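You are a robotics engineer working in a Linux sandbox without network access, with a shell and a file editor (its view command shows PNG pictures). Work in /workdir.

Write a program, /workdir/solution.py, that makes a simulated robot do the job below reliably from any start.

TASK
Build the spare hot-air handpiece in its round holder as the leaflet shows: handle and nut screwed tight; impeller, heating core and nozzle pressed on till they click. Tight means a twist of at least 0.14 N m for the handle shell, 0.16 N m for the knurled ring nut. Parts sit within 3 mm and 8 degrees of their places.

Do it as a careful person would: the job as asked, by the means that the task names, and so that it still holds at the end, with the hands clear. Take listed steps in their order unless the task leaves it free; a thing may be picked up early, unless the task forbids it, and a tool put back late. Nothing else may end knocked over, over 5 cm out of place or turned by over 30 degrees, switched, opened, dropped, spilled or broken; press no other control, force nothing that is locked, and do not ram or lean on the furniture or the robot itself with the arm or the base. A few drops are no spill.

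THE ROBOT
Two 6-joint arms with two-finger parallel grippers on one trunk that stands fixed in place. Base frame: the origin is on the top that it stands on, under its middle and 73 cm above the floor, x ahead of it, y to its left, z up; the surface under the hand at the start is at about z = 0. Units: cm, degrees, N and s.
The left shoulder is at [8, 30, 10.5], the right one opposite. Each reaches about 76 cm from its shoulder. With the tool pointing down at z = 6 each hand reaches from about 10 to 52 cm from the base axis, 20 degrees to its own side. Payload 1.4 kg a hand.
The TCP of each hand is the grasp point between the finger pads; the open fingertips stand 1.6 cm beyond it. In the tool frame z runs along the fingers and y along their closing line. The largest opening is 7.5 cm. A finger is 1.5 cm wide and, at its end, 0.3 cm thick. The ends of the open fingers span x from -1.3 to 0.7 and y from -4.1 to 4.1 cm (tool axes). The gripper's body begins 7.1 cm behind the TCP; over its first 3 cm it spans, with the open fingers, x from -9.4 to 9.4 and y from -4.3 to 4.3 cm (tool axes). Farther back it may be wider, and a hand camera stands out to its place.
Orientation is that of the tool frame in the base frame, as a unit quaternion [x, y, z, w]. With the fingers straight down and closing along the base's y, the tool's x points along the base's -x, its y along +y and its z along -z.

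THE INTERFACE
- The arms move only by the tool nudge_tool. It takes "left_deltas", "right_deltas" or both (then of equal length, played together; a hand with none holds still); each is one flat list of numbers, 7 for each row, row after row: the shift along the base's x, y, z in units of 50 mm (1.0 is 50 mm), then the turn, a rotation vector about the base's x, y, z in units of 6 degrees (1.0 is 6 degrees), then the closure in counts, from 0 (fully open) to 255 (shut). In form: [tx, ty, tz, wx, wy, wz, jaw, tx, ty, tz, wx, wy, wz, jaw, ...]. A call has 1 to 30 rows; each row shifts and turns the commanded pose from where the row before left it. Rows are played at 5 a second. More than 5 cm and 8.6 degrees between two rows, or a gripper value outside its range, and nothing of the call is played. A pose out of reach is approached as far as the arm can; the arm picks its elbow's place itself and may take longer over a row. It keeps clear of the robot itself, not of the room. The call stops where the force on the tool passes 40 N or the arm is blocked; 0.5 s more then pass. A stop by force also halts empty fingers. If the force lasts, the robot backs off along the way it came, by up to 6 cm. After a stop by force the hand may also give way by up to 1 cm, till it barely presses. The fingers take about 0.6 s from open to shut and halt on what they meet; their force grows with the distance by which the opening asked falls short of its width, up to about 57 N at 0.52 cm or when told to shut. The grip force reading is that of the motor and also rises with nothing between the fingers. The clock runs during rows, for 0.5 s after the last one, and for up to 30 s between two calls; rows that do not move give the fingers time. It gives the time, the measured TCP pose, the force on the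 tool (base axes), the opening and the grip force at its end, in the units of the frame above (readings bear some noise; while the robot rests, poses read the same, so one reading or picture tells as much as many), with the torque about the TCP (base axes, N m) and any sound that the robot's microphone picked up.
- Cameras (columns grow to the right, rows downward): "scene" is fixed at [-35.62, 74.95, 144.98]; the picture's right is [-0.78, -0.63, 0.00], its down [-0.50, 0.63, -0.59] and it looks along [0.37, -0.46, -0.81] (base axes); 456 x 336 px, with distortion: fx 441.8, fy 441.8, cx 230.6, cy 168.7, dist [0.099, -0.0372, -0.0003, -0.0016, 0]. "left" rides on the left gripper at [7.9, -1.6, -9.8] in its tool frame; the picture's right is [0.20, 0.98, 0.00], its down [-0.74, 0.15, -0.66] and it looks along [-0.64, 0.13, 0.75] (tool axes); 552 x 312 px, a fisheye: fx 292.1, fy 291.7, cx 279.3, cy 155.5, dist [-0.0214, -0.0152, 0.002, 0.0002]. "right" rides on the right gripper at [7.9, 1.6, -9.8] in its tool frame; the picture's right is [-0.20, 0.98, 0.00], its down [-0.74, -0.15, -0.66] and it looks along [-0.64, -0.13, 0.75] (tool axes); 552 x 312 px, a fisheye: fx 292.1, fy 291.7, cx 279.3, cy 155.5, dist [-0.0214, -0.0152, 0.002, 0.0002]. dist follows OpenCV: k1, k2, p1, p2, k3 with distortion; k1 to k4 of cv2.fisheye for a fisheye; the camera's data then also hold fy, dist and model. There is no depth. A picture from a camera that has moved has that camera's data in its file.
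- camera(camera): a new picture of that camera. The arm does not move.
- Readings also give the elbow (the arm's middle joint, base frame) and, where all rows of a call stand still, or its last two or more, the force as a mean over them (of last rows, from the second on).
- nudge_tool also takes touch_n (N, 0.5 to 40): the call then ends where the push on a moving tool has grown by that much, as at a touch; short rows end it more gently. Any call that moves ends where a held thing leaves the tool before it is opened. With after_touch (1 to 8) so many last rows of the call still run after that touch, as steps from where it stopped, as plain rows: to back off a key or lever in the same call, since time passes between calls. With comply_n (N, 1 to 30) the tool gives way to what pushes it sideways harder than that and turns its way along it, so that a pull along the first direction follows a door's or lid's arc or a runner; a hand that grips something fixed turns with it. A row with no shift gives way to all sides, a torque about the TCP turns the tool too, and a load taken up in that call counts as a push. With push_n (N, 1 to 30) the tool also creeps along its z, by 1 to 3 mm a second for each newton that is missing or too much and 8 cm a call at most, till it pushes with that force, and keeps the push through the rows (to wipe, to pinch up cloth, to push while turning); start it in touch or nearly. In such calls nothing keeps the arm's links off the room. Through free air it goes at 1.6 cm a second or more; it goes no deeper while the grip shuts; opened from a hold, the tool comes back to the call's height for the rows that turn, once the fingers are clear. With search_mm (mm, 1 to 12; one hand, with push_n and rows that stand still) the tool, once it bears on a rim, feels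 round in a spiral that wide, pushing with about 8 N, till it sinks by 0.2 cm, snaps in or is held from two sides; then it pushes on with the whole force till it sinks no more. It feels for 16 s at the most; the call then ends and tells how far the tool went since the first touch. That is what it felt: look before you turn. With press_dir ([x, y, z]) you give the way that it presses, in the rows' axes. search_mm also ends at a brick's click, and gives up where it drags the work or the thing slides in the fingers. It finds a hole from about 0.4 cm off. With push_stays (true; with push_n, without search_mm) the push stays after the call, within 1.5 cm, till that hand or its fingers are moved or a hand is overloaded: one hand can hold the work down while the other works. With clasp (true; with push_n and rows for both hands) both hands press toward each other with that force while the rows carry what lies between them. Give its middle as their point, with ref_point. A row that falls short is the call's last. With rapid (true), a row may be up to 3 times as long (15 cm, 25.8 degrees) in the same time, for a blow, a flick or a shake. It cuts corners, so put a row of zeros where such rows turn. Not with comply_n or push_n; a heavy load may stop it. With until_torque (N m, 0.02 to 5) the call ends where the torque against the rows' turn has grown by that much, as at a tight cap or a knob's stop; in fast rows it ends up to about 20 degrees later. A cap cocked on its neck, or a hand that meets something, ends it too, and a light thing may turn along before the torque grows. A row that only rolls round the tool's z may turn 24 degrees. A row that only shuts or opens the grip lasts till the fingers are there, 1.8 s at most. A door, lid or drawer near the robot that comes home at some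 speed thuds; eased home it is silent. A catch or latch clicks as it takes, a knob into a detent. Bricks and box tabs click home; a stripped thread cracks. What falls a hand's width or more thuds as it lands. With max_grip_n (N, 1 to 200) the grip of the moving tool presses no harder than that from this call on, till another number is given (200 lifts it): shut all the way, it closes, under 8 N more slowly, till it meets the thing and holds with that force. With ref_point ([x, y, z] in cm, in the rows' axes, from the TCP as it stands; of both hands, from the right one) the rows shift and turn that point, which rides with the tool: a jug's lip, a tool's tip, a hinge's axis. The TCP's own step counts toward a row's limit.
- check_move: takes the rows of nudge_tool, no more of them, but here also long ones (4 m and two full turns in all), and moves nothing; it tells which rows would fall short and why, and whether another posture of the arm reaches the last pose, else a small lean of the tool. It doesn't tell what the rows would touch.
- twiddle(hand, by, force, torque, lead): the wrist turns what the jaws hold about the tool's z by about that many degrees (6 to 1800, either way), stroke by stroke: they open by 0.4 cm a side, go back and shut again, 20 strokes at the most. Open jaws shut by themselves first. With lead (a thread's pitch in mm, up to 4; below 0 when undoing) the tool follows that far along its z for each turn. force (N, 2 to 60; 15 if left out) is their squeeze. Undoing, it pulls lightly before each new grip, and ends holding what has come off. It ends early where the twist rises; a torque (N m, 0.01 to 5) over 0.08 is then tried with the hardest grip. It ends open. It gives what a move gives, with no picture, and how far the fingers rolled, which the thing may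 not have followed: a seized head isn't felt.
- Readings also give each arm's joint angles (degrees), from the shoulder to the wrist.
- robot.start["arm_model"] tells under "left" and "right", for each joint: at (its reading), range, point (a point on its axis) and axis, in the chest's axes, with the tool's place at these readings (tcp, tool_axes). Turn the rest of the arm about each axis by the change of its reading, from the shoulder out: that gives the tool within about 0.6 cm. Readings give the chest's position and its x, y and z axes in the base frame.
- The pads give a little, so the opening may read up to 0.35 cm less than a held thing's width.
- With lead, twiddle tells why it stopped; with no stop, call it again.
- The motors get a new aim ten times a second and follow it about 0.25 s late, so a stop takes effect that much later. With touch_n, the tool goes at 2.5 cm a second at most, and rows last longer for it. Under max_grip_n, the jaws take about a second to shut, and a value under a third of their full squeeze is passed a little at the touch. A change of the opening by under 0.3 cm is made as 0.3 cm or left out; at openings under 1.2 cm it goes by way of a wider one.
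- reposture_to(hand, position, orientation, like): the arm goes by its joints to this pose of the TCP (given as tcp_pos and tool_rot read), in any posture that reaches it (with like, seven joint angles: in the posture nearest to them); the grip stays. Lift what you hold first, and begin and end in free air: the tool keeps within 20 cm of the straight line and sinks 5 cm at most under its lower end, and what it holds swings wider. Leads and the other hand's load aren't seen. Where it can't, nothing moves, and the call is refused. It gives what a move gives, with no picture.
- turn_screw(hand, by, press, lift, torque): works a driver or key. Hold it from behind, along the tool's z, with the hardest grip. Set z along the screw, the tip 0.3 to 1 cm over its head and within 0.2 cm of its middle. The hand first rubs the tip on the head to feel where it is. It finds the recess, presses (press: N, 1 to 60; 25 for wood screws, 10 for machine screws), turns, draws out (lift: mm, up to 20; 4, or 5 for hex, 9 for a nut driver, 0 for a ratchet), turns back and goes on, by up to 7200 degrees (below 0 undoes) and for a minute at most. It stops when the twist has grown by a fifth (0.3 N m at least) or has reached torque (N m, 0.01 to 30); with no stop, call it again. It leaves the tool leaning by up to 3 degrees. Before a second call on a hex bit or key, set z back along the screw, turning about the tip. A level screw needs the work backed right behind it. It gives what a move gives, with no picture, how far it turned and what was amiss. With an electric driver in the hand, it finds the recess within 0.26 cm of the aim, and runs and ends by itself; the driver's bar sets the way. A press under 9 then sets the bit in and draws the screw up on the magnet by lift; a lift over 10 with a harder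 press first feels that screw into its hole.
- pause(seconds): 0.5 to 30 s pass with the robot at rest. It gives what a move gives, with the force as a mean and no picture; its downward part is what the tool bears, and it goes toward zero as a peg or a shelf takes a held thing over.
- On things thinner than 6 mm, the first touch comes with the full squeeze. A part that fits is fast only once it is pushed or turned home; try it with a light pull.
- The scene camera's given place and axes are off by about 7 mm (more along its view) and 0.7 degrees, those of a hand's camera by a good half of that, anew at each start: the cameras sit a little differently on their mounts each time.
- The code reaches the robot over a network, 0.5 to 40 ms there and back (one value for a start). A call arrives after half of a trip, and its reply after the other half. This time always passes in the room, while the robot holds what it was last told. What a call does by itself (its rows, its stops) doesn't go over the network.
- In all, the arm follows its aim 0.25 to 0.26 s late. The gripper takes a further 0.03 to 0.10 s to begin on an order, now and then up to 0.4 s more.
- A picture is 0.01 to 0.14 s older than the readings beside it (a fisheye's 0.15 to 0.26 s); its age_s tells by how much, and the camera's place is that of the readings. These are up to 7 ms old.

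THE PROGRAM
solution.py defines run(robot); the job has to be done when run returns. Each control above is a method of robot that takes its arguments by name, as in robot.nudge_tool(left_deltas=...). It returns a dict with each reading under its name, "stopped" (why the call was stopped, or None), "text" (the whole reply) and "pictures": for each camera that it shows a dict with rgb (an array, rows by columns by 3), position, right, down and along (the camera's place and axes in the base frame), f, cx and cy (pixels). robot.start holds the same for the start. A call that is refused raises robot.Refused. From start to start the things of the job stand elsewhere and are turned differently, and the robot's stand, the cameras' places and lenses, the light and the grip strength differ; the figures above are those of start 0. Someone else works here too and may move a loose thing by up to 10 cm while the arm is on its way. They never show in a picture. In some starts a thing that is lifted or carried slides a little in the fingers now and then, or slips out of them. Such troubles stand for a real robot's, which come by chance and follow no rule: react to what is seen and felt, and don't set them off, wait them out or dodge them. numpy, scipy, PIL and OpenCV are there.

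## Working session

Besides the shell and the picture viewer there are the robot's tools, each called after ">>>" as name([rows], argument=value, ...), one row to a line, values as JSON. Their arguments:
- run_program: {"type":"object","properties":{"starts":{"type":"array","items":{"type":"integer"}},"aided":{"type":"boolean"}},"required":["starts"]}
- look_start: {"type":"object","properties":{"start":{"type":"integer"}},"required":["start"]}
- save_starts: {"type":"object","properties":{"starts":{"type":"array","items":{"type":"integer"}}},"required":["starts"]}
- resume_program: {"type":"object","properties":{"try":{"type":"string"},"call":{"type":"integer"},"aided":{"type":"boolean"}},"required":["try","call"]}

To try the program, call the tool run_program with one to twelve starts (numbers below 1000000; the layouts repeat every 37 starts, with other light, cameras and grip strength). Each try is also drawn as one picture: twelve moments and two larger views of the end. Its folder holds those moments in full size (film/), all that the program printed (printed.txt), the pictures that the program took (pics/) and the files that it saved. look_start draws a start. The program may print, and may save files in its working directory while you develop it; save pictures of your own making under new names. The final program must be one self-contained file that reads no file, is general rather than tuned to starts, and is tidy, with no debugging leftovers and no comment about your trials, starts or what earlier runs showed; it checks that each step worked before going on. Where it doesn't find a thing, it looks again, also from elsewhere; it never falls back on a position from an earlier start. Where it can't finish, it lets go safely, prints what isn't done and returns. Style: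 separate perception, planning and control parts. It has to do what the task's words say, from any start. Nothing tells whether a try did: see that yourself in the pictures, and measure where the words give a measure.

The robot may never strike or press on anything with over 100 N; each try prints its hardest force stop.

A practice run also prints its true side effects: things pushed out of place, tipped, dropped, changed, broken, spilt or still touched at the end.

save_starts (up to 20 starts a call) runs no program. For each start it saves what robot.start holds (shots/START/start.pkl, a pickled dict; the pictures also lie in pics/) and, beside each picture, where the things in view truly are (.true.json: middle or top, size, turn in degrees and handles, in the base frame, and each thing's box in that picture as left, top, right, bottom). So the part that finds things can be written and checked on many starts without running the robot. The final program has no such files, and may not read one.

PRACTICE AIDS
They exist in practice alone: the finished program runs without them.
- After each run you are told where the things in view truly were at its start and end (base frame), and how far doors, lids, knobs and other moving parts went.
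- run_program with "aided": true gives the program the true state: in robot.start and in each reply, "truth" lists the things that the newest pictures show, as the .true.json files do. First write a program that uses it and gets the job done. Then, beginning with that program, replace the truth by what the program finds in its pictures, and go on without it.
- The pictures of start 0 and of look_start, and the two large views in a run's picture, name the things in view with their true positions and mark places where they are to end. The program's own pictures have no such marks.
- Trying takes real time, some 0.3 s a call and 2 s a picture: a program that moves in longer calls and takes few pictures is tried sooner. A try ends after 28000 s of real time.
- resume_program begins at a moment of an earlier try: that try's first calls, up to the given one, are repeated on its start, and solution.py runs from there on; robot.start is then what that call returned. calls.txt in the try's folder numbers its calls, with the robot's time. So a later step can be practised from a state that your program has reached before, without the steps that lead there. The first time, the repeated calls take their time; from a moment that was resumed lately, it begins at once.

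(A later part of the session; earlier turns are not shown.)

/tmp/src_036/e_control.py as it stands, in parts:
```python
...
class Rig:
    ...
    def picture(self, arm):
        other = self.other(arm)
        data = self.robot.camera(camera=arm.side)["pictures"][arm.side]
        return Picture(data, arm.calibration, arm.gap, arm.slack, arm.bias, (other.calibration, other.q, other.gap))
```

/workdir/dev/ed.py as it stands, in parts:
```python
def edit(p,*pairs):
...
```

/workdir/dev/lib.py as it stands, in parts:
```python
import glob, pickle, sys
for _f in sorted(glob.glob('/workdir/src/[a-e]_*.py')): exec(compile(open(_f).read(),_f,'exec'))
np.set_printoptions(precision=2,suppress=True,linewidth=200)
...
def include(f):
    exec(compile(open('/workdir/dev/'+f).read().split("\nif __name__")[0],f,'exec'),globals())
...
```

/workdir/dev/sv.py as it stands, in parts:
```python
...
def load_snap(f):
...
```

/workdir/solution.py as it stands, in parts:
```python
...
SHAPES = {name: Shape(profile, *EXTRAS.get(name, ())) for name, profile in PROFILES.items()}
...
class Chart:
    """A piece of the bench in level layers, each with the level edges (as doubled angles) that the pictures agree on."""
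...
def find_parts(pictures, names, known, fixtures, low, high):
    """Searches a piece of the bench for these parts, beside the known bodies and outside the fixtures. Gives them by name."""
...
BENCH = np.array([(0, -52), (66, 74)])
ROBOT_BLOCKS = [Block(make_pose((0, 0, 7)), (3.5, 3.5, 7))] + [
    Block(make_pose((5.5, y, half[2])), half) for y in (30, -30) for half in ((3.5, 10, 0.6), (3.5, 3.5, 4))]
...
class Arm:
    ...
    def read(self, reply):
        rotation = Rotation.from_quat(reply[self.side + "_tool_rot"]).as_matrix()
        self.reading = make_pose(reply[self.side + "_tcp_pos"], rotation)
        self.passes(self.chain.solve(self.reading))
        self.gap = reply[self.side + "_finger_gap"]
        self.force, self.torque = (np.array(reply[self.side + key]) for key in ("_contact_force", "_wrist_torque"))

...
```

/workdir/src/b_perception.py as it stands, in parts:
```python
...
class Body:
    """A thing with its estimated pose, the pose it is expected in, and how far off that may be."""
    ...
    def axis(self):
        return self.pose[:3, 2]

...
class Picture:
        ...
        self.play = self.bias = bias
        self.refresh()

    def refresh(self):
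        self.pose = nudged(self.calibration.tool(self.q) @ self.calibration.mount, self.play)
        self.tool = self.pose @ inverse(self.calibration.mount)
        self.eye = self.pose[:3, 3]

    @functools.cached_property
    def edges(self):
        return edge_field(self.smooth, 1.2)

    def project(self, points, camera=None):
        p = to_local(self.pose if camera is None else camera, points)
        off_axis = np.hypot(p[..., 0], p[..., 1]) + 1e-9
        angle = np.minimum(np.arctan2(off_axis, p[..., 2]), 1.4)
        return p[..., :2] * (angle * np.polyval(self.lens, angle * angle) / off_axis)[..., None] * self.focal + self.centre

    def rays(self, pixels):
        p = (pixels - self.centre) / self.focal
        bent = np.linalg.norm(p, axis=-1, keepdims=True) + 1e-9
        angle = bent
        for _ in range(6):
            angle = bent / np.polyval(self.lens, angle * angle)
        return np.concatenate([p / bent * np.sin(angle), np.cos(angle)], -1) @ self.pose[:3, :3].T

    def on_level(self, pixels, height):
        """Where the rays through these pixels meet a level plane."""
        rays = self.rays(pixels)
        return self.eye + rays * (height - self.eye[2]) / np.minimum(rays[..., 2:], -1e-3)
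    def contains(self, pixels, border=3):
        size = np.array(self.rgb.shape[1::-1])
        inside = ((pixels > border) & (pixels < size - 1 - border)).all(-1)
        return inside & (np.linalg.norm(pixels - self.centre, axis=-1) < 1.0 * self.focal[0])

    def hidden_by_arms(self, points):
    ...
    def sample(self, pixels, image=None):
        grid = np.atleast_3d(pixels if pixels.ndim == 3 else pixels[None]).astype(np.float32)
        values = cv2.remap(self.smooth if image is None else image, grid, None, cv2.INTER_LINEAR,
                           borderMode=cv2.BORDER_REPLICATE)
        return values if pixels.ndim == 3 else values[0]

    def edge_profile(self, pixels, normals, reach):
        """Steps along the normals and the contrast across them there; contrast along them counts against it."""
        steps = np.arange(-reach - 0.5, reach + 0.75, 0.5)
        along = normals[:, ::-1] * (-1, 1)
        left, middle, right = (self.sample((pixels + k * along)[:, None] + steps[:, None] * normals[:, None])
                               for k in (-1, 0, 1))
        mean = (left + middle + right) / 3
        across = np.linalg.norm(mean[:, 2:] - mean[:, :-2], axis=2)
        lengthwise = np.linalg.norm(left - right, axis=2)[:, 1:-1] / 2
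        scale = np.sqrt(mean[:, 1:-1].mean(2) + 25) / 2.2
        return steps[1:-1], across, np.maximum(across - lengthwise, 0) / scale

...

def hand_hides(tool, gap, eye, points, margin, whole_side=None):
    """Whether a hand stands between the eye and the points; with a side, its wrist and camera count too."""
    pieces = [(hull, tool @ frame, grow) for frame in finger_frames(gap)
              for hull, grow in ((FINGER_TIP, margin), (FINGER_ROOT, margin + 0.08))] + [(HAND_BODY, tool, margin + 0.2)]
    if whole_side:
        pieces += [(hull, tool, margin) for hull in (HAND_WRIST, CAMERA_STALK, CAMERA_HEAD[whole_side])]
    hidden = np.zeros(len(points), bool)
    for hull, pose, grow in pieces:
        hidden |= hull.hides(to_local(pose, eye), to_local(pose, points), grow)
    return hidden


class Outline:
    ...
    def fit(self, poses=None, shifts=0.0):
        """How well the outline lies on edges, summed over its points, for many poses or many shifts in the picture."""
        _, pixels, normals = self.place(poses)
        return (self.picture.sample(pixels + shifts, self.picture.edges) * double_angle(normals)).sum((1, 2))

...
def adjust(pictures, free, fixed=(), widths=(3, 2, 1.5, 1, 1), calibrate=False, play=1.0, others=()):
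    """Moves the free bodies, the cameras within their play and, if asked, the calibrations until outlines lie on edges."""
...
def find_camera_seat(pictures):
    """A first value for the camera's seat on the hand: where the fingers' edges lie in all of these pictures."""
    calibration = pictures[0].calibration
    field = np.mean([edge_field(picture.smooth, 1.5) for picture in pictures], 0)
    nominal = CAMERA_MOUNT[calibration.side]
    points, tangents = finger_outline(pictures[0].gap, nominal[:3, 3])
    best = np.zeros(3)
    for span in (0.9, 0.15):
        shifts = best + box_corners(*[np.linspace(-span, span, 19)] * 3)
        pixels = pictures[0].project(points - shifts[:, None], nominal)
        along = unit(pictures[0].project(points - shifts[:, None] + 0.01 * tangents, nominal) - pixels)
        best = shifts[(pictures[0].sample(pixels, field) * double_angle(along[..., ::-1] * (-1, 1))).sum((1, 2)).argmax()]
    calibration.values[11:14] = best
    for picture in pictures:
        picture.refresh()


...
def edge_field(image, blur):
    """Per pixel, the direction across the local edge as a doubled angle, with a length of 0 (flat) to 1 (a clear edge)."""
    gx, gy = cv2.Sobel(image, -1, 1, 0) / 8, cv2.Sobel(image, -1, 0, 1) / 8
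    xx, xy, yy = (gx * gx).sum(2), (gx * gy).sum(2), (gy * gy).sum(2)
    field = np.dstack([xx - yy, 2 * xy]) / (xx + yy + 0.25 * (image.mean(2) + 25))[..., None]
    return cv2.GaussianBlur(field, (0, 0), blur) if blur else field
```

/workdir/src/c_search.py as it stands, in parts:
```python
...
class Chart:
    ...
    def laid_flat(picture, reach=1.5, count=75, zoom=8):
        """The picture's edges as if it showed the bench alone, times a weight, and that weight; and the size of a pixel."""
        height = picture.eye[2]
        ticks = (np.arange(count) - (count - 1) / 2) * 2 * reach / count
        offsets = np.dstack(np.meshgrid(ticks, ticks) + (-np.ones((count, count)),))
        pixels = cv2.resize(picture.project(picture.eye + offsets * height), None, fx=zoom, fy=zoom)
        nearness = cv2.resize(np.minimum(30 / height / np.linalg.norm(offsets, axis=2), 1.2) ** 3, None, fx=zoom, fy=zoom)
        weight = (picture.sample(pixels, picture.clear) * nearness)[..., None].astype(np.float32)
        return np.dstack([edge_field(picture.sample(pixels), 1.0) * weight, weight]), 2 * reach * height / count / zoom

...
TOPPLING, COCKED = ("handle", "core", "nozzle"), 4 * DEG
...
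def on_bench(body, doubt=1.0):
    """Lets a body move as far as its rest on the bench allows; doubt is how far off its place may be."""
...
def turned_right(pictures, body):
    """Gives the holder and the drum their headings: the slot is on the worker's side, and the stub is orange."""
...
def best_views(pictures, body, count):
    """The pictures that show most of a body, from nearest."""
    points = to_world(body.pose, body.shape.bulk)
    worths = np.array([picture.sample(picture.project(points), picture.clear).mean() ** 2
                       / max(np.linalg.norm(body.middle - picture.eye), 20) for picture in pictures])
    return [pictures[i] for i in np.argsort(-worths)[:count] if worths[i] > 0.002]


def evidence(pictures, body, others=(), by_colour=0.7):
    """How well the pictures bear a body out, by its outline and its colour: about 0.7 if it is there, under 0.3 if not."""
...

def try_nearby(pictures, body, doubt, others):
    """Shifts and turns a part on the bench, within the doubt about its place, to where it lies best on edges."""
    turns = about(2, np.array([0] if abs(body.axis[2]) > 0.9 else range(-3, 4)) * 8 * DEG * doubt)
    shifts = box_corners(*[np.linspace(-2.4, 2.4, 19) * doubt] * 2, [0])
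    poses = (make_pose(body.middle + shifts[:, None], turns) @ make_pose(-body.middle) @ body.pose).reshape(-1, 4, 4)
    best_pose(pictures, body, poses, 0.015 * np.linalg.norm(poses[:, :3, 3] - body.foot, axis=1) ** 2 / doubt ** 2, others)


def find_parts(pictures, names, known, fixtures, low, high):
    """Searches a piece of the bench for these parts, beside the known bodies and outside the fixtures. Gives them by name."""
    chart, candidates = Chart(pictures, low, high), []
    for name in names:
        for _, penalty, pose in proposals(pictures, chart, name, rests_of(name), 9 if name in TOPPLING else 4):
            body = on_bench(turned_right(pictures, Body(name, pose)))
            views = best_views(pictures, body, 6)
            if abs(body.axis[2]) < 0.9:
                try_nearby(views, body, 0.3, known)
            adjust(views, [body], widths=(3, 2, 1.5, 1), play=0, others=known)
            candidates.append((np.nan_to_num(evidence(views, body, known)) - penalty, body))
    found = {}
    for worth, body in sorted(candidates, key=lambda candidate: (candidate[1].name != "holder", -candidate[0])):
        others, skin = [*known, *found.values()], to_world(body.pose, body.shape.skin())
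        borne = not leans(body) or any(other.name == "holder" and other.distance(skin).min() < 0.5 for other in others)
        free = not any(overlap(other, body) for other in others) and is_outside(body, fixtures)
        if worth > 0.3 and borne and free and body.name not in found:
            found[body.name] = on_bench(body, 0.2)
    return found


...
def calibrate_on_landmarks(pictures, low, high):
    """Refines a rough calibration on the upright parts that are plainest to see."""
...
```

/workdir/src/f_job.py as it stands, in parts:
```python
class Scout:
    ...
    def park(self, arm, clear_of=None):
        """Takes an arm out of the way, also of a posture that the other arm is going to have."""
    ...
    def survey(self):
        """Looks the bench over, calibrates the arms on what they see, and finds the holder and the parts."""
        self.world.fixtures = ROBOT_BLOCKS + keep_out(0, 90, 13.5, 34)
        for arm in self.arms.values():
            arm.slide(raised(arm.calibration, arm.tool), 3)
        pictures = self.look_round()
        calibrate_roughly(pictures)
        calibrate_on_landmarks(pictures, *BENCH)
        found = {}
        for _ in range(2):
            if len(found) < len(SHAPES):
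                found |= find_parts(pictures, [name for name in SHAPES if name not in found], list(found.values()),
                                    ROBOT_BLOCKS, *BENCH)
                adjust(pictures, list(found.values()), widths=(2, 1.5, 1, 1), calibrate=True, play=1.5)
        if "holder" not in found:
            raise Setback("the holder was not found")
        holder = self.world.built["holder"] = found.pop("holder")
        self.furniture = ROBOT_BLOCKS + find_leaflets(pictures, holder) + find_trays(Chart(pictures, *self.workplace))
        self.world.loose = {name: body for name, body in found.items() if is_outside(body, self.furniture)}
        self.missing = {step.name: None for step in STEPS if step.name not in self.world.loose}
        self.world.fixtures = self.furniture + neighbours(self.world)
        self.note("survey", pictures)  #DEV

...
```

>>> run_program(starts=[37,38,39,40,41,42,45,47,48,49,50,52], aided=true)

```text
start 37: the simulator could not run this start; take another

start 38: the program ran to its end; ended at 1380 s after 957 calls; force stops 0; side effects: none; picture: runs/037_start38/film.png
truly, at the start (base frame, cm): blower drum middle [22.8, -4.5, 2.0], turned -167.0 degrees; blower motor middle [20.3, 18.9, 2.6], turned 133.0 degrees; yellow damper ring middle [35.9, 35.8, 1.4], turned -161.0 degrees; blue grip sleeve middle [39.1, 26.5, 2.5], turned 19.0 degrees; red trim ring middle [46.1, 10.6, 0.6], turned -169.0 degrees; mica sleeve middle [28.7, 11.5, 2.5], turned 84.0 degrees; steel barrel middle [34.4, -15.0, 3.7], turned -25.0 degrees; orange insulating ring middle [34.9, -7.2, 0.4], turned -152.0 degrees; perforated heat guard middle [12.8, -12.2, 1.6], turned 102.0 degrees; white impeller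 middle [40.9, -7.0, 0.7], turned -80.0 degrees; handle shell middle [20.6, 8.2, 2.3], turned -29.0 degrees; ceramic heating core middle [40.9, 13.0, 0.9], turned 89.0 degrees; knurled ring nut middle [42.1, -16.1, 1.4], turned 54.0 degrees; brass nozzle middle [20.9, -18.0, 1.1], turned 23.0 degrees; scrap tray middle [26.5, -36.5, 0.9], turned -90.0 degrees; leaflet middle [49.4, -47.0, 13.3], turned -90.0 degrees
truly, at the end (base frame, cm): blower drum middle [32.0, 4.0, 2.8], turned -92.0 degrees; blue grip sleeve middle [33.1, 4.0, 10.9], turned -24.0 degrees; red trim ring middle [33.1, 4.0, 14.0], turned 177.0 degrees; steel barrel middle [33.1, 4.0, 19.7], turned -10.0 degrees; perforated heat guard middle [33.1, 4.0, 19.3], turned 148.0 degrees; handle shell middle [33.1, 4.0, 10.4], turned 43.0 degrees; knurled ring nut middle [33.1, 4.0, 16.3], turned 89.0 degrees; brass nozzle middle [33.1, 4.0, 24.1], turned -98.0 degrees; scrap tray middle [26.5, -36.5, 0.9], turned -90.0 degrees; new blue charging board middle [23.0, -47.5, 1.8], turned -90.0 degrees; white rest block middle [23.0, -47.5, 0.7], turned -90.0 degrees; orange back cover middle [19.5, -57.5, 3.4], turned -90.0 degrees; leaflet middle [49.4, -47.0, 13.3], turned -90.0 degrees

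start 39: the simulator could not run this start; take another

start 40: the program did not end by itself; ended at 105 s after 74 calls; force stops 0; side effects: none; picture: runs/037_start40/film.png
truly, at the start (base frame, cm): blower drum middle [32.8, 39.2, 2.0], turned 34.0 degrees; blower motor middle [31.3, 23.6, 2.6], turned -134.0 degrees; yellow damper ring middle [24.1, 12.4, 1.4], turned 128.0 degrees; blue grip sleeve middle [40.5, 20.4, 2.5], turned 6.0 degrees; red trim ring middle [16.0, 28.4, 0.6], turned 155.0 degrees; mica sleeve middle [23.4, -17.3, 2.5], turned -113.0 degrees; steel barrel middle [23.8, -0.8, 3.7], turned -62.0 degrees; orange insulating ring middle [35.6, -4.6, 0.4], turned 98.0 degrees; perforated heat guard middle [22.4, 21.1, 1.6], turned -135.0 degrees; white impeller middle [38.5, 48.4, 0.7], turned 85.0 degrees; handle shell middle [17.8, 38.9, 2.3], turned -152.0 degrees; ceramic heating core middle [34.5, 1.9, 0.9], turned 1.0 degrees; knurled ring nut middle [38.3, 6.7, 1.4], turned -84.0 degrees; leaflet middle [49.4, -37.0, 13.3], turned -90.0 degrees; scrap tray middle [26.5, -26.5, 0.9], turned -90.0 degrees; leaflet middle [59.7, 21.8, 13.3], turned -85.0 degrees
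truly, at the end (base frame, cm): blower drum middle [32.8, 39.2, 2.0], turned 34.0 degrees; blower motor middle [31.3, 23.6, 2.6], turned -134.0 degrees; yellow damper ring middle [24.1, 12.4, 1.4], turned 128.0 degrees; blue grip sleeve middle [40.5, 20.4, 2.5], turned 6.0 degrees; red trim ring middle [16.0, 28.4, 0.6], turned 155.0 degrees; mica sleeve middle [23.4, -17.3, 2.5], turned -113.0 degrees; steel barrel middle [23.8, -0.8, 3.7], turned -62.0 degrees; orange insulating ring middle [35.6, -4.6, 0.4], turned 98.0 degrees; perforated heat guard middle [22.4, 21.1, 1.6], turned -135.0 degrees; white impeller middle [38.5, 48.4, 0.7], turned 85.0 degrees; handle shell middle [17.8, 38.9, 2.3], turned -152.0 degrees; ceramic heating core middle [34.5, 1.9, 0.9], turned 1.0 degrees; knurled ring nut middle [38.3, 6.7, 1.4], turned -84.0 degrees; brass nozzle middle [13.6, -7.4, 1.1], turned 123.0 degrees; scrap tray middle [26.5, -26.5, 0.9], turned -90.0 degrees; new blue charging board middle [23.0, -37.5, 1.8], turned -90.0 degrees

start 41: the program ran to its end; ended at 1689 s after 1106 calls; force stops 0; side effects: none; picture: runs/037_start41/film.png
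truly, at the start (base frame, cm): blower drum middle [14.3, 51.2, 2.0], turned 18.0 degrees; blower motor middle [27.1, 48.3, 2.6], turned -64.0 degrees; yellow damper ring middle [25.2, 61.1, 1.4], turned 21.0 degrees; blue grip sleeve middle [16.3, 60.6, 2.5], turned 62.0 degrees; red trim ring middle [16.3, 40.0, 0.6], turned -54.0 degrees; mica sleeve middle [15.5, 21.5, 2.5], turned -162.0 degrees; steel barrel middle [29.9, 20.3, 3.7], turned 112.0 degrees; orange insulating ring middle [12.5, 4.2, 0.4], turned 148.0 degrees; perforated heat guard middle [23.3, 35.4, 1.6], turned 95.0 degrees; white impeller middle [41.0, 62.8, 0.7], turned 84.0 degrees; handle shell middle [42.4, 44.1, 6.6], turned -104.0 degrees; ceramic heating core middle [24.6, 27.9, 0.9], turned -133.0 degrees; knurled ring nut middle [43.0, 35.4, 1.4], turned 121.0 degrees; brass nozzle middle [29.6, 8.8, 1.1], turned -96.0 degrees; leaflet middle [49.6, -17.1, 13.3], turned -89.0 degrees; orange back cover middle [19.5, -27.5, 3.4], turned -90.0 degrees
truly, at the end (base frame, cm): blower drum middle [32.0, 34.0, 2.8], turned -92.0 degrees; blue grip sleeve middle [33.0, 34.0, 10.9], turned 1.0 degrees; red trim ring middle [33.0, 33.9, 14.0], turned -114.0 degrees; steel barrel middle [33.0, 34.0, 19.7], turned 138.0 degrees; perforated heat guard middle [33.1, 34.0, 19.3], turned 65.0 degrees; handle shell middle [33.0, 34.0, 10.4], turned 59.0 degrees; knurled ring nut middle [33.0, 34.0, 16.3], turned 49.0 degrees; brass nozzle middle [33.1, 34.0, 24.1], turned -125.0 degrees; orange back cover middle [19.5, -27.5, 3.4], turned -90.0 degrees; green round cell middle [24.2, -49.6, 3.7], turned -90.0 degrees; green round cell middle [19.8, -49.6, 3.7], turned -90.0 degrees; wooden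 cell block middle [22.0, -54.0, 0.8], turned -90.0 degrees; new blue charging board middle [23.0, -17.5, 1.8], turned -90.0 degrees; white rest block middle [23.0, -17.5, 0.7], turned -90.0 degrees; green round cell middle [19.8, -58.4, 3.7], turned -90.0 degrees; yellow cell spacer middle [6.5, -48.0, 1.1], turned -90.0 degrees
Trying again, as a part is not where it was.
Trying again, as the mica does not slide home.
Trying again, as the nozzle has shifted.

start 42: the simulator could not run this start; take another

start 45: the simulator could not run this start; take another

start 47: the program ran to its end; ended at 1476 s after 982 calls; force stops 0; side effects: none; picture: runs/037_start47/film.png
truly, at the start (base frame, cm): blower drum middle [8.7, -14.2, 2.0], turned -152.0 degrees; blower motor middle [17.4, -0.9, 2.6], turned 134.0 degrees; yellow damper ring middle [19.4, 17.4, 1.4], turned 126.0 degrees; blue grip sleeve middle [34.8, 12.4, 2.5], turned 82.0 degrees; red trim ring middle [20.9, -9.5, 0.6], turned -16.0 degrees; mica sleeve middle [30.2, -12.9, 2.5], turned -18.0 degrees; steel barrel middle [43.6, -15.1, 3.7], turned 24.0 degrees; orange insulating ring middle [33.8, -24.1, 0.4], turned 101.0 degrees; perforated heat guard middle [28.3, -25.4, 1.6], turned -92.0 degrees; white impeller middle [32.6, 27.0, 0.7], turned 20.0 degrees; handle shell middle [49.4, 26.6, 2.3], turned 125.0 degrees; ceramic heating core middle [40.2, -2.8, 0.9], turned -118.0 degrees; knurled ring nut middle [43.0, -26.0, 1.4], turned -173.0 degrees; brass nozzle middle [35.5, -30.1, 1.1], turned 61.0 degrees; scrap tray middle [26.5, -46.5, 0.9], turned -90.0 degrees; leaflet middle [49.4, -57.0, 13.3], turned -90.0 degrees
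truly, at the end (base frame, cm): blower drum middle [32.0, -6.0, 2.8], turned -92.0 degrees; blue grip sleeve middle [33.0, -6.1, 10.9], turned 67.0 degrees; red trim ring middle [33.0, -6.0, 14.0], turned -33.0 degrees; steel barrel middle [33.0, -6.1, 19.7], turned 54.0 degrees; perforated heat guard middle [33.1, -6.1, 19.3], turned -91.0 degrees; handle shell middle [33.0, -6.1, 10.4], turned 27.0 degrees; knurled ring nut middle [33.0, -6.1, 16.3], turned -154.0 degrees; brass nozzle middle [33.0, -6.1, 24.1], turned 46.0 degrees; scrap tray middle [26.5, -46.5, 0.9], turned -90.0 degrees; new blue charging board middle [23.0, -57.5, 1.8], turned -90.0 degrees; white rest block middle [23.0, -57.5, 0.7], turned -90.0 degrees; leaflet middle [49.4, -57.0, 13.3], turned -90.0 degrees; orange back cover middle [19.5, -67.5, 3.4], turned -90.0 degrees
Trying again, as the fingers did not close on the trim.

start 48: the program ran to its end; ended at 2271 s after 1474 calls; force stops 0; side effects: none; picture: runs/037_start48/film.png
truly, at the start (base frame, cm): blower drum middle [15.1, 15.5, 2.0], turned 100.0 degrees; blower motor middle [35.1, 32.1, 2.6], turned -165.0 degrees; yellow damper ring middle [33.5, 42.1, 1.4], turned -152.0 degrees; blue grip sleeve middle [21.3, 4.1, 2.5], turned 59.0 degrees; red trim ring middle [34.7, 16.7, 0.6], turned 91.0 degrees; mica sleeve middle [29.3, -22.8, 2.5], turned -86.0 degrees; steel barrel middle [14.7, -22.6, 3.7], turned -146.0 degrees; orange insulating ring middle [43.8, 5.3, 0.4], turned -7.0 degrees; perforated heat guard middle [26.7, -8.2, 1.6], turned 80.0 degrees; white impeller middle [18.3, -7.6, 0.7], turned -131.0 degrees; handle shell middle [19.0, 31.9, 2.3], turned 115.0 degrees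; ceramic heating core middle [43.6, -20.1, 0.9], turned 109.0 degrees; knurled ring nut middle [43.4, -4.2, 1.4], turned 163.0 degrees; brass nozzle middle [36.9, -27.9, 1.1], turned 3.0 degrees; scrap tray middle [26.5, -36.5, 0.9], turned -90.0 degrees; leaflet middle [49.8, -47.0, 13.3], turned -91.0 degrees
truly, at the end (base frame, cm): blower drum middle [32.0, 4.0, 2.8], turned -90.0 degrees; blue grip sleeve middle [33.0, 4.0, 10.9], turned 58.0 degrees; red trim ring middle [33.0, 4.0, 14.0], turned 76.0 degrees; steel barrel middle [33.0, 4.0, 19.7], turned -125.0 degrees; perforated heat guard middle [33.0, 4.0, 19.3], turned 168.0 degrees; handle shell middle [33.0, 4.0, 10.4], turned -44.0 degrees; knurled ring nut middle [33.0, 4.0, 16.3], turned 168.0 degrees; brass nozzle middle [33.1, 4.0, 24.1], turned 79.0 degrees; scrap tray middle [26.5, -36.8, 0.9], turned -87.0 degrees; new blue charging board middle [23.0, -47.5, 1.8], turned -90.0 degrees; white rest block middle [23.0, -47.5, 0.7], turned -90.0 degrees; leaflet middle [49.8, -47.0, 13.3], turned -91.0 degrees; orange back cover middle [19.5, -57.5, 3.4], turned -90.0 degrees
Trying again, as a part is not where it was.
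Trying again, as the guard is not on the stack.
Trying again, as the guard slipped out of the left hand.
Trying again, as the guard is not on the stack.
Trying again, as the guard is not on the stack.
Trying again, as the nozzle has shifted.

start 49: the simulator could not run this start; take another

start 50: the simulator could not run this start; take another

start 52: the simulator could not run this start; take another
```

```bash
cd /workdir; ls runs | grep ^037; for d in runs/037_start{37,39,40,42}; do echo == $d; ls $d 2>/dev/null| head; tail -3 $d/printed.txt $d/log.txt $d/calls.txt 2>/dev/null | cut -c1-300; done; free -m; df -h /workdir /tmp; du -sh runs; dmesg 2>/dev/null | tail -5; cat /sys/fs/cgroup/memory.events /sys/fs/cgroup/memory.max /sys/fs/cgroup/memory.peak 2>/dev/null; ps aux --sort=-rss | head -5
```

```text
037_start37
037_start38
037_start39
037_start40
037_start41
037_start42
037_start45
037_start47
037_start48
037_start49
037_start50
037_start52
== runs/037_start37
log.txt
pics
printed.txt
solution.py
== runs/037_start39
log.txt
pics
printed.txt
solution.py
== runs/037_start40
calls.txt
film
film.png
log.txt
pics
printed.txt
solution.py
== runs/037_start42
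log.txt
pics
printed.txt
solution.py
               total        used        free      shared  buff/cache   available
Mem:            3984         383        3315          13         526        3601
Swap:              0           0           0
Filesystem      Size  Used Avail Use% Mounted on
/dev/vda        252G  6.7G   75G   9% /
/dev/vda        252G  6.7G   75G   9% /
5.3G	runs
USER       PID %CPU %MEM    VSZ   RSS TTY      STAT START   TIME COMMAND
root         1  0.7  0.3  67484 14760 ?        S<Ll Dec25   2:42 /process_api --firecracker-init --addr 0.0.0.0:2024 --max-ws-buffer-size 32768 --block-local-connections --log-vsock-port 5002 --control-vsock-port 5001 --listen-vsock-port 2024 --tcp-readiness-only --auth-required
agent    32364  0.0  0.1   7112  4204 ?        R    05:21   0:00 ps aux --sort=-rss
agent      444  0.0  0.0   6196  3444 ?        Ss   Dec25   0:00 bash /dev/fd/3
```

```bash
cd /workdir && for d in runs/037_start*; do echo == $d $(ls $d/pics | wc -l) $(stat -c %y $d/solution.py | cut -c12-19) $(stat -c %y $d/printed.txt | cut -c12-19); tail -n 2 $d/printed.txt | cut -c1-300; tail -n 1 $d/log.txt | cut -c1-200; grep " survey" $d/log.txt | cut -c1-100; done; dmesg 2>&1 | tail -n 5
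cat > /tmp/t.py <<'EOF'
exec(open('/workdir/dev/lib.py').read()); include('sv.py')
import resource,time
m=lambda s:print(s,resource.getrusage(0).ru_maxrss//1024,'MB')
st,cal,pics,W=load_snap('runs/035_start16/*survey*'); m('load')
ch=Chart(pics,*BENCH); m('chart'); del ch
found=find_parts(pics,list(SHAPES),[],ROBOT_BLOCKS,*BENCH); m('find')
EOF
export OMP_NUM_THREADS=1 OPENBLAS_NUM_THREADS=1; python /tmp/t.py; sed -i 's#/workdir/src/#/tmp/src_036/#' dev/lib.py; python /tmp/t.py; sed -i 's#/tmp/src_036/#/workdir/src/#' dev/lib.py
```

```text
== runs/037_start37 74 04:45:49 04:45:50
== runs/037_start38 288 04:46:19 04:46:19
END ['nozzle'] 14 t=1380 w=1504
74 t=105 w=724 survey holder [32.48  4.31 -0.02] missing [] furniture 8
== runs/037_start39 74 04:46:01 04:46:02
== runs/037_start40 74 04:45:50 04:45:50
== runs/037_start41 360 04:46:20 05:14:02
Trying again, as the mica does not slide home.
Trying again, as the nozzle has shifted.
END ['nozzle'] 14 t=1689 w=1714
74 t=106 w=726 survey holder [32.64 33.9  -0.  ] missing [] furniture 8
== runs/037_start42 74 04:45:50 04:45:50
== runs/037_start45 74 04:46:04 04:46:04
== runs/037_start47 310 04:46:20 05:03:37
Trying again, as the fingers did not close on the trim.
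END ['nozzle'] 14 t=1476 w=1567
74 t=106 w=724 survey holder [33.33 -5.93 -0.01] missing [] furniture 8
== runs/037_start48 620 04:46:17 05:19:29
Trying again, as the guard is not on the stack.
Trying again, as the nozzle has shifted.
END ['nozzle'] 14 t=2271 w=2052
74 t=106 w=729 survey holder [33.69  2.76 -0.02] missing [] furniture 8
== runs/037_start49 74 04:45:50 04:45:50
== runs/037_start50 74 04:46:04 04:46:04
== runs/037_start52 74 04:46:03 04:46:03
bash: line 276: dmesg: command not found
load 201 MB
chart 365 MB
find 412 MB
load 202 MB
chart 366 MB
find 386 MB
```

```bash
cd /workdir && grep -n "\.clear\b\|\.smooth" src/*.py dev/aid.py dev/sv.py dev/lib.py | cut -c1-170
```

```text
src/b_perception.py:121:        self.smooth = cv2.GaussianBlur(self.rgb.astype(np.float32), (0, 0), 0.6)
src/b_perception.py:136:        return edge_field(self.smooth, 1.2)
src/b_perception.py:181:        values = cv2.remap(self.smooth if image is None else image, grid, None, cv2.INTER_LINEAR,
src/b_perception.py:426:    field = np.mean([edge_field(picture.smooth, 1.5) for picture in pictures], 0)
src/c_search.py:9:    keep = (((cell[:, None] == cell) & (strength[:, None] < strength)).sum(1) < 10) & (picture.sample(pixels, picture.clear) > 0.9)
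src/c_search.py:91:        weight = (picture.sample(pixels, picture.clear) * nearness)[..., None].astype(np.float32)
src/c_search.py:135:        weight = picture.sample(pixels, picture.clear) * np.linalg.norm(points - picture.eye, axis=2).clip(25) ** -3 * 3e4
src/c_search.py:213:                   | (picture.sample(picture.project(middles), picture.clear) < 0.5))
src/c_search.py:232:    worths = np.array([picture.sample(picture.project(points), picture.clear).mean() ** 2
src/d_planning.py:387:        self.clear = clear_grips(name)
src/d_planning.py:388:        self.picks = {side: pick_costs(world, calibration, world.loose[name], self.clear)
src/d_planning.py:409:            places, early = place_costs(self.world, calibration, step, grips[:, None] & self.clear)
dev/sv.py:36:        p.smooth=cv2.GaussianBlur(p.rgb.astype(np.float32),(0,0),0.6); p.focal,p.centre,p.lens,p.q,p.play=d['focal'],d['centre'],d['lens'],d["q"],d["play"]; 
```

```bash
cd /workdir && python - <<'EOF'
exec(open('dev/ed.py').read())
edit('b_perception.py',
('''        self.smooth = cv2.GaussianBlur(self.rgb.astype(np.float32), (0, 0), 0.6)
''','''        self.smooth = cv2.GaussianBlur(self.rgb.astype(np.uint16) * 256, (0, 0), 0.6)  # in 256ths of a level
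'''),
('''        return edge_field(self.smooth, 1.2)''','''        return edge_field(self.smooth / np.float32(256), 1.2)'''),
('''edge_field(picture.smooth, 1.5) for picture in pictures], 0)''','''edge_field(picture.smooth / np.float32(256), 1.5) for picture in pictures], 0)'''),
(('''    @functools.cached_property
    def clear(self):''','''    def edge_profile'''),'''    @functools.cached_property
    def mask(self):
        """For every fourth pixel, 1 where the picture shows the room and 0 where it shows the robot or the lens's rim."""
        pixels = np.dstack(np.meshgrid(*[np.arange(1.5, size, 4) for size in self.rgb.shape[1::-1]]))
        hidden = self.hidden_by_arms(self.eye + 45 * self.rays(pixels.reshape(-1, 2))).reshape(pixels.shape[:2])
        return cv2.erode((self.contains(pixels, 2) & ~hidden).astype(np.float32), np.ones((2, 2)))

    def clear(self, pixels):
        return sample(self.mask, (pixels - 1.5) / 4)

    def colours(self, pixels):
        return sample(self.smooth, pixels) / np.float32(256)

'''),
('''(self.sample((pixels + k * along)''','''(self.colours((pixels + k * along)'''),
('''(self.picture.sample(pixels + shifts, self.picture.edges) *''','''(sample(self.picture.edges, pixels + shifts) *'''),
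('''(pictures[0].sample(pixels, field) *''','''(sample(field, pixels) *'''),
('''def hand_hides(''','''def sample(image, pixels):
    """An image's values at a list, or a table, of places between its pixels."""
    grid = (pixels if pixels.ndim == 3 else pixels[None]).astype(np.float32)
    values = cv2.remap(image, grid, None, cv2.INTER_LINEAR, borderMode=cv2.BORDER_REPLICATE)
    return values if pixels.ndim == 3 else values[0]


def hand_hides('''))
import re
s=open('src/c_search.py').read()
s=s.replace('picture.sample(pixels, picture.clear)','picture.clear(pixels)').replace('picture.sample(picture.project(middles), picture.clear)','picture.clear(picture.project(middles))').replace('picture.sample(picture.project(points), picture.clear)','picture.clear(picture.project(points))').replace('picture.sample(pixels)','picture.colours(pixels)')
open('src/c_search.py','w').write(s)
edit('b_perception.py',('''    field = np.mean([edge_field(picture.smooth / np.float32(256), 1.5) for picture in pictures], 0)''','''    field = sum(edge_field(picture.smooth / np.float32(256), 1.5) for picture in pictures) / len(pictures)'''))
edit('c_search.py',
(('''    chart, candidates = Chart(pictures, low, high), []
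    for name in names:''','''    found = {}
    for worth'''),'''    candidates = []
    for name, penalty, pose in likely_poses(pictures, names, Chart(pictures, low, high)):
        body = on_bench(turned_right(pictures, Body(name, pose)))
        views = best_views(pictures, body, 6)
        if abs(body.axis[2]) < 0.9:
            try_nearby(views, body, 0.25, known, 9)
        adjust(views, [body], widths=(3, 2, 1.5, 1), play=0, others=known)
        candidates.append((np.nan_to_num(evidence(views, body, known)) - penalty, body))
'''),
('''def try_nearby(pictures, body, doubt, others):''','''def likely_poses(pictures, names, chart):
    """The proposals for these parts in all of their rests: (name, penalty of that rest, pose)."""
    return [(name, penalty, pose) for name in names
            for _, penalty, pose in proposals(pictures, chart, name, rests_of(name), 8 if name in TOPPLING else 4)]


def try_nearby(pictures, body, doubt, others, ticks=19):'''),
('''np.linspace(-2.4, 2.4, 19) * doubt''','''np.linspace(-2.4, 2.4, ticks) * doubt'''))
edit('f_job.py',('''        calibrate_on_landmarks(pictures, *BENCH)
''','''        calibrate_on_landmarks(pictures, *BENCH)
        with contextlib.suppress(Setback):
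            self.park(self.arms["right"])
'''))
s=open('dev/sv.py').read()
s=s.replace("p.smooth=cv2.GaussianBlur(p.rgb.astype(np.float32),(0,0),0.6)","p.smooth=cv2.GaussianBlur(p.rgb.astype(np.uint16)*256,(0,0),0.6)")
open('dev/sv.py','w').write(s)
EOF
grep -n "\.sample(" src/*.py dev/aid.py; export OMP_NUM_THREADS=1 OPENBLAS_NUM_THREADS=1; python /tmp/t.py
```

```text
import 100 MB peak 99 now 0.7 s
load 34 162 MB peak 162 now 0.9 s
rough 244 MB peak 199 now 16.6 s
landmarks 304 MB peak 190 now 27.1 s
find 305 MB peak 236 now 55.6 s
adjust 305 MB peak 236 now 58.3 s
leaf 305 MB peak 238 now 58.6 s
tray 332 MB peak 247 now 63.6 s
```

```bash
cd /workdir && n=$(grep -n "PLAN guard" runs/037_start48/log.txt | head -1 | cut -d: -f1); tail -n +$n runs/037_start48/log.txt | cut -c1-230 | grep -v " press " | head -90
```

```text
857 t=1268 w=1429 PLAN guard cost 1.1 right early 0.0 skew 0 from [27. -9.  2.] tool [ 0.46  0.46 -0.76] -> [ 0.35  0.54 -0.76] to [34.  3. 18.]
861 t=1278 w=1432 take guard z 0.02 tilt 0.1/0 err [ 0.9 -9.3  0.2] moved [ 0.5  0.3  0.  -0.   0.  -0. ] worth 0.72
866 t=1287 w=1435 gripped 3.28 3.36 [-0.1 -0.3 -0.8 -0.  -0.  -0. ]
871 t=1296 w=1445 slid [ 5.2 -0.2 10.7  0.1 -7.2 -0.1]
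871 t=1296 w=1445 measure guard z 23.64 tilt 7.8/3 err [  5.3 -10.4  10.2] | rel [0.8 0.6] sup [0.19 0.07 0.44 0.2 ] play [0.2 0.6]
878 t=1302 w=1454 slid [12.6 -0.1  1.   0.1  9.6 -0. ]
878 t=1302 w=1454 measure guard z 22.93 tilt 10.5/11 err [  3.  -18.7   2. ] | rel [ 3.9 13.5] sup [0.34 0.21 0.55 0.19] play [0.3 1. ]
897 t=1327 w=1488    down 18.51 [-3.16 -2.21] 5.59 [-0.2 -4.5  6.9]
903 t=1331 w=1495 slid [ 3.4  0.1 -4.1 -0.  10.8  0. ]
905 t=1335 w=1502 slid [-0.5 -0.3  1.   0.3 -0.1 -0.4]
905 t=1335 w=1502 measure guard z 19.17 tilt 11.2/14 err [  5.8 -13.4   3.4] | rel [1.2 2. ] sup [0.56 0.06 0.19 0.38 0.22 0.18] play [0.1 0.4 0.7]
920 t=1353 w=1526    down 18.42 [-0.79 -2.73] 5.21 [-0.7 -1.4  5.3]
   [call 922 t=1356] {}  | heard: thud, thud
925 t=1358 w=1531 HEIGHT guard z 21.08 tilt 1.4/90 err [243.3 108.8 209.8] | rel [-0.2  1. ] sup [0.29 0.3  0.11 0.07] play [0.7 0.7] exp 17.68 worth 0.18
932 t=1378 w=1539 HEIGHT guard z 17.39 tilt 18.9/90 err [248.7  75.6 172.1] | rel [0.5 0.6] sup [0.17 0.14 0.22 0.02 0.26 0.05] play [0.4 0.2 0.3] exp 17.68 worth 0.20
932 t=1378 w=1540 SETBACK the guard is not on the stack @ ['finish', 'height_on_stack']
1010 t=1513 w=1608 found guard z 1.67 tilt 89.7/90 err [ 2.6 -0.6 -0.2] [ 8.56 -4.06  1.68]
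1010 t=1513 w=1611 PLAN guard cost 2.3 left early 0.0 skew 0 from [ 9. -4.  2.] tool [-0.49 -0.1  -0.87] -> [ 0.4  -0.77 -0.5 ] to [34.  3. 18.]
1014 t=1535 w=1617 take guard z 1.68 tilt 89.9/90 err [ 1.5 -0.8 -0.2] moved [-1.1 -0.3  0.  -0.   0.1  0.3] worth 0.83
1026 t=1550 w=1622 gripped 3.28 3.36 [ 0.5 -0.5  0.7 -0.2 -0.3  0.1]
   [call 1028 t=1552] {} STOP | stopped in row 1 (left hand): the held thing left the tool; the commanded pose is now the measured one
1028 t=1552 w=1624 SETBACK the guard slipped out of the left hand @ ['put_on', 'bring', 'travel', 'follow', 'play']
1037 t=1575 w=1633 found guard z 1.69 tilt 89.8/90 err [ 2.7 -0.9 -0. ] [ 9.07 -3.79  1.7 ]
1037 t=1575 w=1636 PLAN guard cost 3.8 right early 0.0 skew 0 from [ 9. -4.  2.] tool [-0.38  0.17 -0.91] -> [-0.2   0.92 -0.34] to [34.  3. 18.]
1040 t=1585 w=1639 take guard z 1.69 tilt 89.7/90 err [ 2.4 -0.7 -0. ] moved [-0.2  0.1 -0.   0.  -0.1  0.5] worth 0.80
1052 t=1600 w=1644 gripped 3.35 3.36 [ 0.1  0.6 -0.  -0.3  0.1 -0.1]
1057 t=1611 w=1650 slid [-3.4  0.1  3.2  0.1 -7.7 -0.3]
1057 t=1611 w=1650 measure guard z 24.90 tilt 7.5/180 err [  2.8 -10.7   1.8] | rel [9.5 1.3] sup [0.6  0.44 0.39 0.2 ] play [0.5 0.3]
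1066 t=1618 w=1656 slid [-1.1 -0.1  1.1  0.2 -0.6 -0.3]
1066 t=1618 w=1656 measure guard z 23.58 tilt 0.8/171 err [ 2.5 -7.6  1.8] | rel [ 0.5 -3.3] sup [0.66 0.41 0.42 0.32] play [0.4 0.2]
1082 t=1638 w=1669    down 18.53 [ 1.65 -2.42] 5.44 [-3.1 -1.8  4.1]
1087 t=1641 w=1674 slid [ 4.1 -0.3 -3.5 -0.2  8.7  0.5]
1089 t=1648 w=1677 slid [-0.2 -0.   0.3 -0.1 -0.1  0.2]
1089 t=1648 w=1677 measure guard z 18.23 tilt 9.3/171 err [  7.9 -10.5  -5.9] | rel [-8.2  5.6] sup [0.66 0.01 0.61 0.15 0.2  0.34] play [0.4 0.3 0.7]
1103 t=1665 w=1695    down 18.28 [ 1.14 -1.15] 5.76 [-0.4 -2.3  4.7]
   [call 1105 t=1667] {}  | heard: thud
1108 t=1669 w=1699 HEIGHT guard z 22.02 tilt 1.1/90 err [-74.2 249.8 219.2] | rel [0.8 1.7] sup [0.16 0.06 0.16 0.23] play [0.6 0.7] exp 17.68 worth 0.14
1115 t=1689 w=1707 HEIGHT guard z 23.08 tilt 0.2/90 err [-72.6 251.3 229.8] | rel [0.3 1.5] sup [0.26 0.06 0.12 0.24 0.12 0.09] play [1.  0.3 0.1] exp 17.68 worth 0.17
1115 t=1689 w=1707 SETBACK the guard is not on the stack @ ['finish', 'height_on_stack']
1192 t=1820 w=1767 found guard z 1.68 tilt 89.9/90 err [ -6.  -16.4  -0.2] [ 40.4  -23.64   1.68]
1192 t=1820 w=1768 PLAN guard cost 5.2 right early 0.0 skew 0 from [ 40. -24.   2.] tool [ 0.58 -0.28 -0.77] -> [-0.16  0.75 -0.64] to [34.  3. 18.]
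1195 t=1836 w=1772 take guard z 1.68 tilt 89.7/90 err [ -5.6 -18.1  -0.1] moved [ 0.3 -1.9  0.   0.1  0.2 -0.8] worth 0.68
1202 t=1846 w=1775 gripped 3.24 3.36 [ 0.6  0.2 -1.1  0.3  0.   0. ]
1207 t=1855 w=1782 slid [ 1.1 -0.1 -0.8 -0.1  0.1 -0.1]
1207 t=1855 w=1782 measure guard z 25.22 tilt 1.4/2 err [  4.6 -12.8   1.2] | rel [ 2.2 10.7] sup [0.84 0.45 0.68 0.2 ] play [0.1 0.3]
1211 t=1858 w=1785 slid [-0.5 -0.2  0.8  0.   0.1  0.1]
1211 t=1858 w=1785 measure guard z 23.78 tilt 2.0/2 err [  6.2 -14.2  -0.2] | rel [-1.3 -0.1] sup [0.76 0.14 0.71 0.46] play [0.3 0.4]
1224 t=1878 w=1803    down 18.07 [-1.   -0.31] 5.11 [-0.1 -5.9  5.3]
1231 t=1884 w=1811 slid [ 0.7  0.3 -1.7 -0.2 -0.8 -0.2]
1233 t=1890 w=1819 slid [-0.2 -0.   0.3  0.1  0.1  0.1]
1233 t=1890 w=1819 measure guard z 18.65 tilt 2.5/2 err [  7.3 -13.9  -0.5] | rel [-0.8  1. ] sup [0.79 0.24 0.68 0.1  0.13 0.24] play [0.2 0.4 0.6]
1247 t=1906 w=1837    down 18.10 [ 1.36 -1.25] 5.74 [-0.1 -2.4  6.5]
   [call 1249 t=1908] {}  | heard: thud
1252 t=1910 w=1842 HEIGHT guard z 17.04 tilt 0.9/90 err [-56.5 258.3 169.4] | rel [ 0.  -0.1] sup [0.12 0.18 0.27 0.25] play [0.8 0.5] exp 17.68 worth 0.18
1259 t=1929 w=1850 HEIGHT guard z 22.95 tilt 0.1/90 err [-57.6 257.4 228.5] | rel [0.9 1.3] sup [0.23 0.2  0.03 0.1  0.12 0.01] play [0.3 0.1 0.2] exp 17.68 worth 0.13
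1259 t=1929 w=1850 SETBACK the guard is not on the stack @ ['finish', 'height_on_stack']
1336 t=2060 w=1914 found guard z 1.69 tilt 89.9/90 err [ -6.3 -15.7  -0.1] [ 38.87 -24.27   1.69]
1336 t=2060 w=1916 PLAN guard cost 11.2 right early 0.0 skew 0 from [ 39. -24.   2.] tool [ 0.56 -0.32 -0.77] -> [-0.16  0.75 -0.64] to [34.  3. 18.]
1339 t=2074 w=1920 take guard z 1.69 tilt 89.6/90 err [ -5.9 -17.    0. ] moved [ 0.3 -1.4  0.   0.1  0.2 -0.6] worth 0.67
1344 t=2083 w=1923 gripped 3.24 3.36 [-0.2 -0.4 -1.2  0.1  0.1 -0.1]
1349 t=2092 w=1930 slid [-0.1 -0.5  4.8  0.4 -1.8  0.5]
1349 t=2092 w=1930 measure guard z 24.36 tilt 1.6/177 err [  6.8 -12.8   0.6] | rel [2.9 2.3] sup [0.79 0.49 0.55 0.65] play [0.1 0.3]
1355 t=2097 w=1934 slid [ 0.2 -0.1 -0.6  0.2 -0.4  0.3]
1355 t=2097 w=1934 measure guard z 23.87 tilt 1.2/179 err [  6.1 -12.7   0.7] | rel [-0.3 -2.5] sup [0.8  0.65 0.67 0.67] play [0.1 0.3]
1370 t=2116 w=1950    down 17.71 [ 1.06 -1.03] 1.97 [-0.7 -0.4  2.3]
1375 t=2120 w=1954 HEIGHT guard z 17.69 tilt 0.4/180 err [  7.2 -13.1  -0.1] | rel [ 0.1 -0.2] sup [0.6  0.72 0.73 0.72] play [0.3 0.2] exp 17.68 worth 0.65
1375 t=2120 w=1954 done guard
1375 t=2120 w=1956 PLAN nozzle cost 29.1 right early None skew 0 from [ 36. -29.   1.] tool [ 0.42  0.01 -0.91] -> [-0.1   0.39 -0.92] to [19. -7.  2.]
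1379 t=2132 w=1960 take nozzle z 1.93 tilt 115.3/115 err [ -8.9 -14.9   0.4] moved [ 0.4  0.2  0.  -0.2  0.  -0.4] worth 0.61
1390 t=2145 w=1965 gripped 2.99 3.12 [ 0.2 -0.4  1.1  0.   0.2 -0.1]
1393 t=2151 w=1969 slid [-1.7  0.1  0.2  0.1  2.3  0.1]
1398 t=2158 w=1974 PLAN nozzle cost 20.3 left early None skew 0 from [19. -5.  1.] tool [ 0.19 -0.7  -0.69] -> [-0.45 -0.45 -0.77] to [17.  5.  1.]
1402 t=2171 w=1978 take nozzle z 2.00 tilt 116.4/115 err [  3.5 -11.    0.7] moved [-0.4 -6.9  0.1  0.2 -0.6 -1.3] worth 0.63
1410 t=2181 w=1981 gripped 2.99 3.12 [-1.1 -0.3 -1.2  0.1  0.2 -0.3]
1413 t=2188 w=1986 slid [ 0.1  0.3 -1.1 -0.2  1.6 -0.4]
1416 t=2192 TRUTH-MOVED nozzle [16.1, 5.5, 2.6] -> [17.7, 6.9, 1.9] tilt 28 0 last seen call 1415
1417 t=2195 w=1989 PLAN nozzle cost 9.0 left early 0.0 skew 0 from [18.  6.  2.] tool [-0.   -0.64 -0.77] -> [ 0.54 -0.35 -0.77] to [34.  3. 23.]
1420 t=2202 w=1991 take nozzle z -0.00 tilt 0.0/0 err [ 6.6 -8.8 -0.5] moved [ 7.9  3.4 -0.   0.  -0.  -0. ] worth 0.60
1420 t=2202 w=1991 SETBACK the nozzle has shifted @ ['put_on', 'take']
1420 t=2202 w=1992 PLAN nozzle cost 9.1 left early 0.0 skew 0 from [18.  6.  2.] tool [-0.   -0.64 -0.77] -> [ 0.54 -0.35 -0.77] to [34.  3. 23.]
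1423 t=2205 w=1993 take nozzle z -0.00 tilt 0.0/0 err [ 7.7 -8.2 -0.5] moved [ 1.1  0.6 -0.  -0.  -0.  -0. ] worth 0.62
1433 t=2217 w=1998 gripped 3.02 3.12 [ 0.3  0.2 -0.  -0.5 -0.  -0.2]
1438 t=2226 w=2007 slid [-1.2  0.1 -1.   0.1 -2.5 -0.1]
1438 t=2226 w=2007 measure nozzle z 24.90 tilt 3.4/1 err [  7.2 -11.5  -0.6] | rel [-0.3  0.3] sup [0.51 0.68 0.57 0.68] play [0.2 0.1]
1447 t=2233 w=2016 slid [-0.4  0.1 -0.  -0.1 -1.1  0.1]
1447 t=2233 w=2016 measure nozzle z 23.96 tilt 1.5/2 err [  7.1 -11.    0.1] | rel [-1.6 -0.6] sup [0.47 0.61 0.46 0.66] play [0.1 0.1]
1458 t=2245 w=2029    down 23.16 [-1.1   0.81] 2.30 [ 0.7 -0.7  2.8]
   [call 1467 t=2258] {}  | heard: snap
1472 t=2264 w=2050 HEIGHT nozzle z 22.22 tilt 0.7/2 err [  6.4 -10.9  -0.3] | rel [-0.1  0.2] sup [0.6  0.72 0.51 0.76] play [0.1 0. ] exp 22.27 worth 0.55
1472 t=2264 w=2050 done nozzle
```

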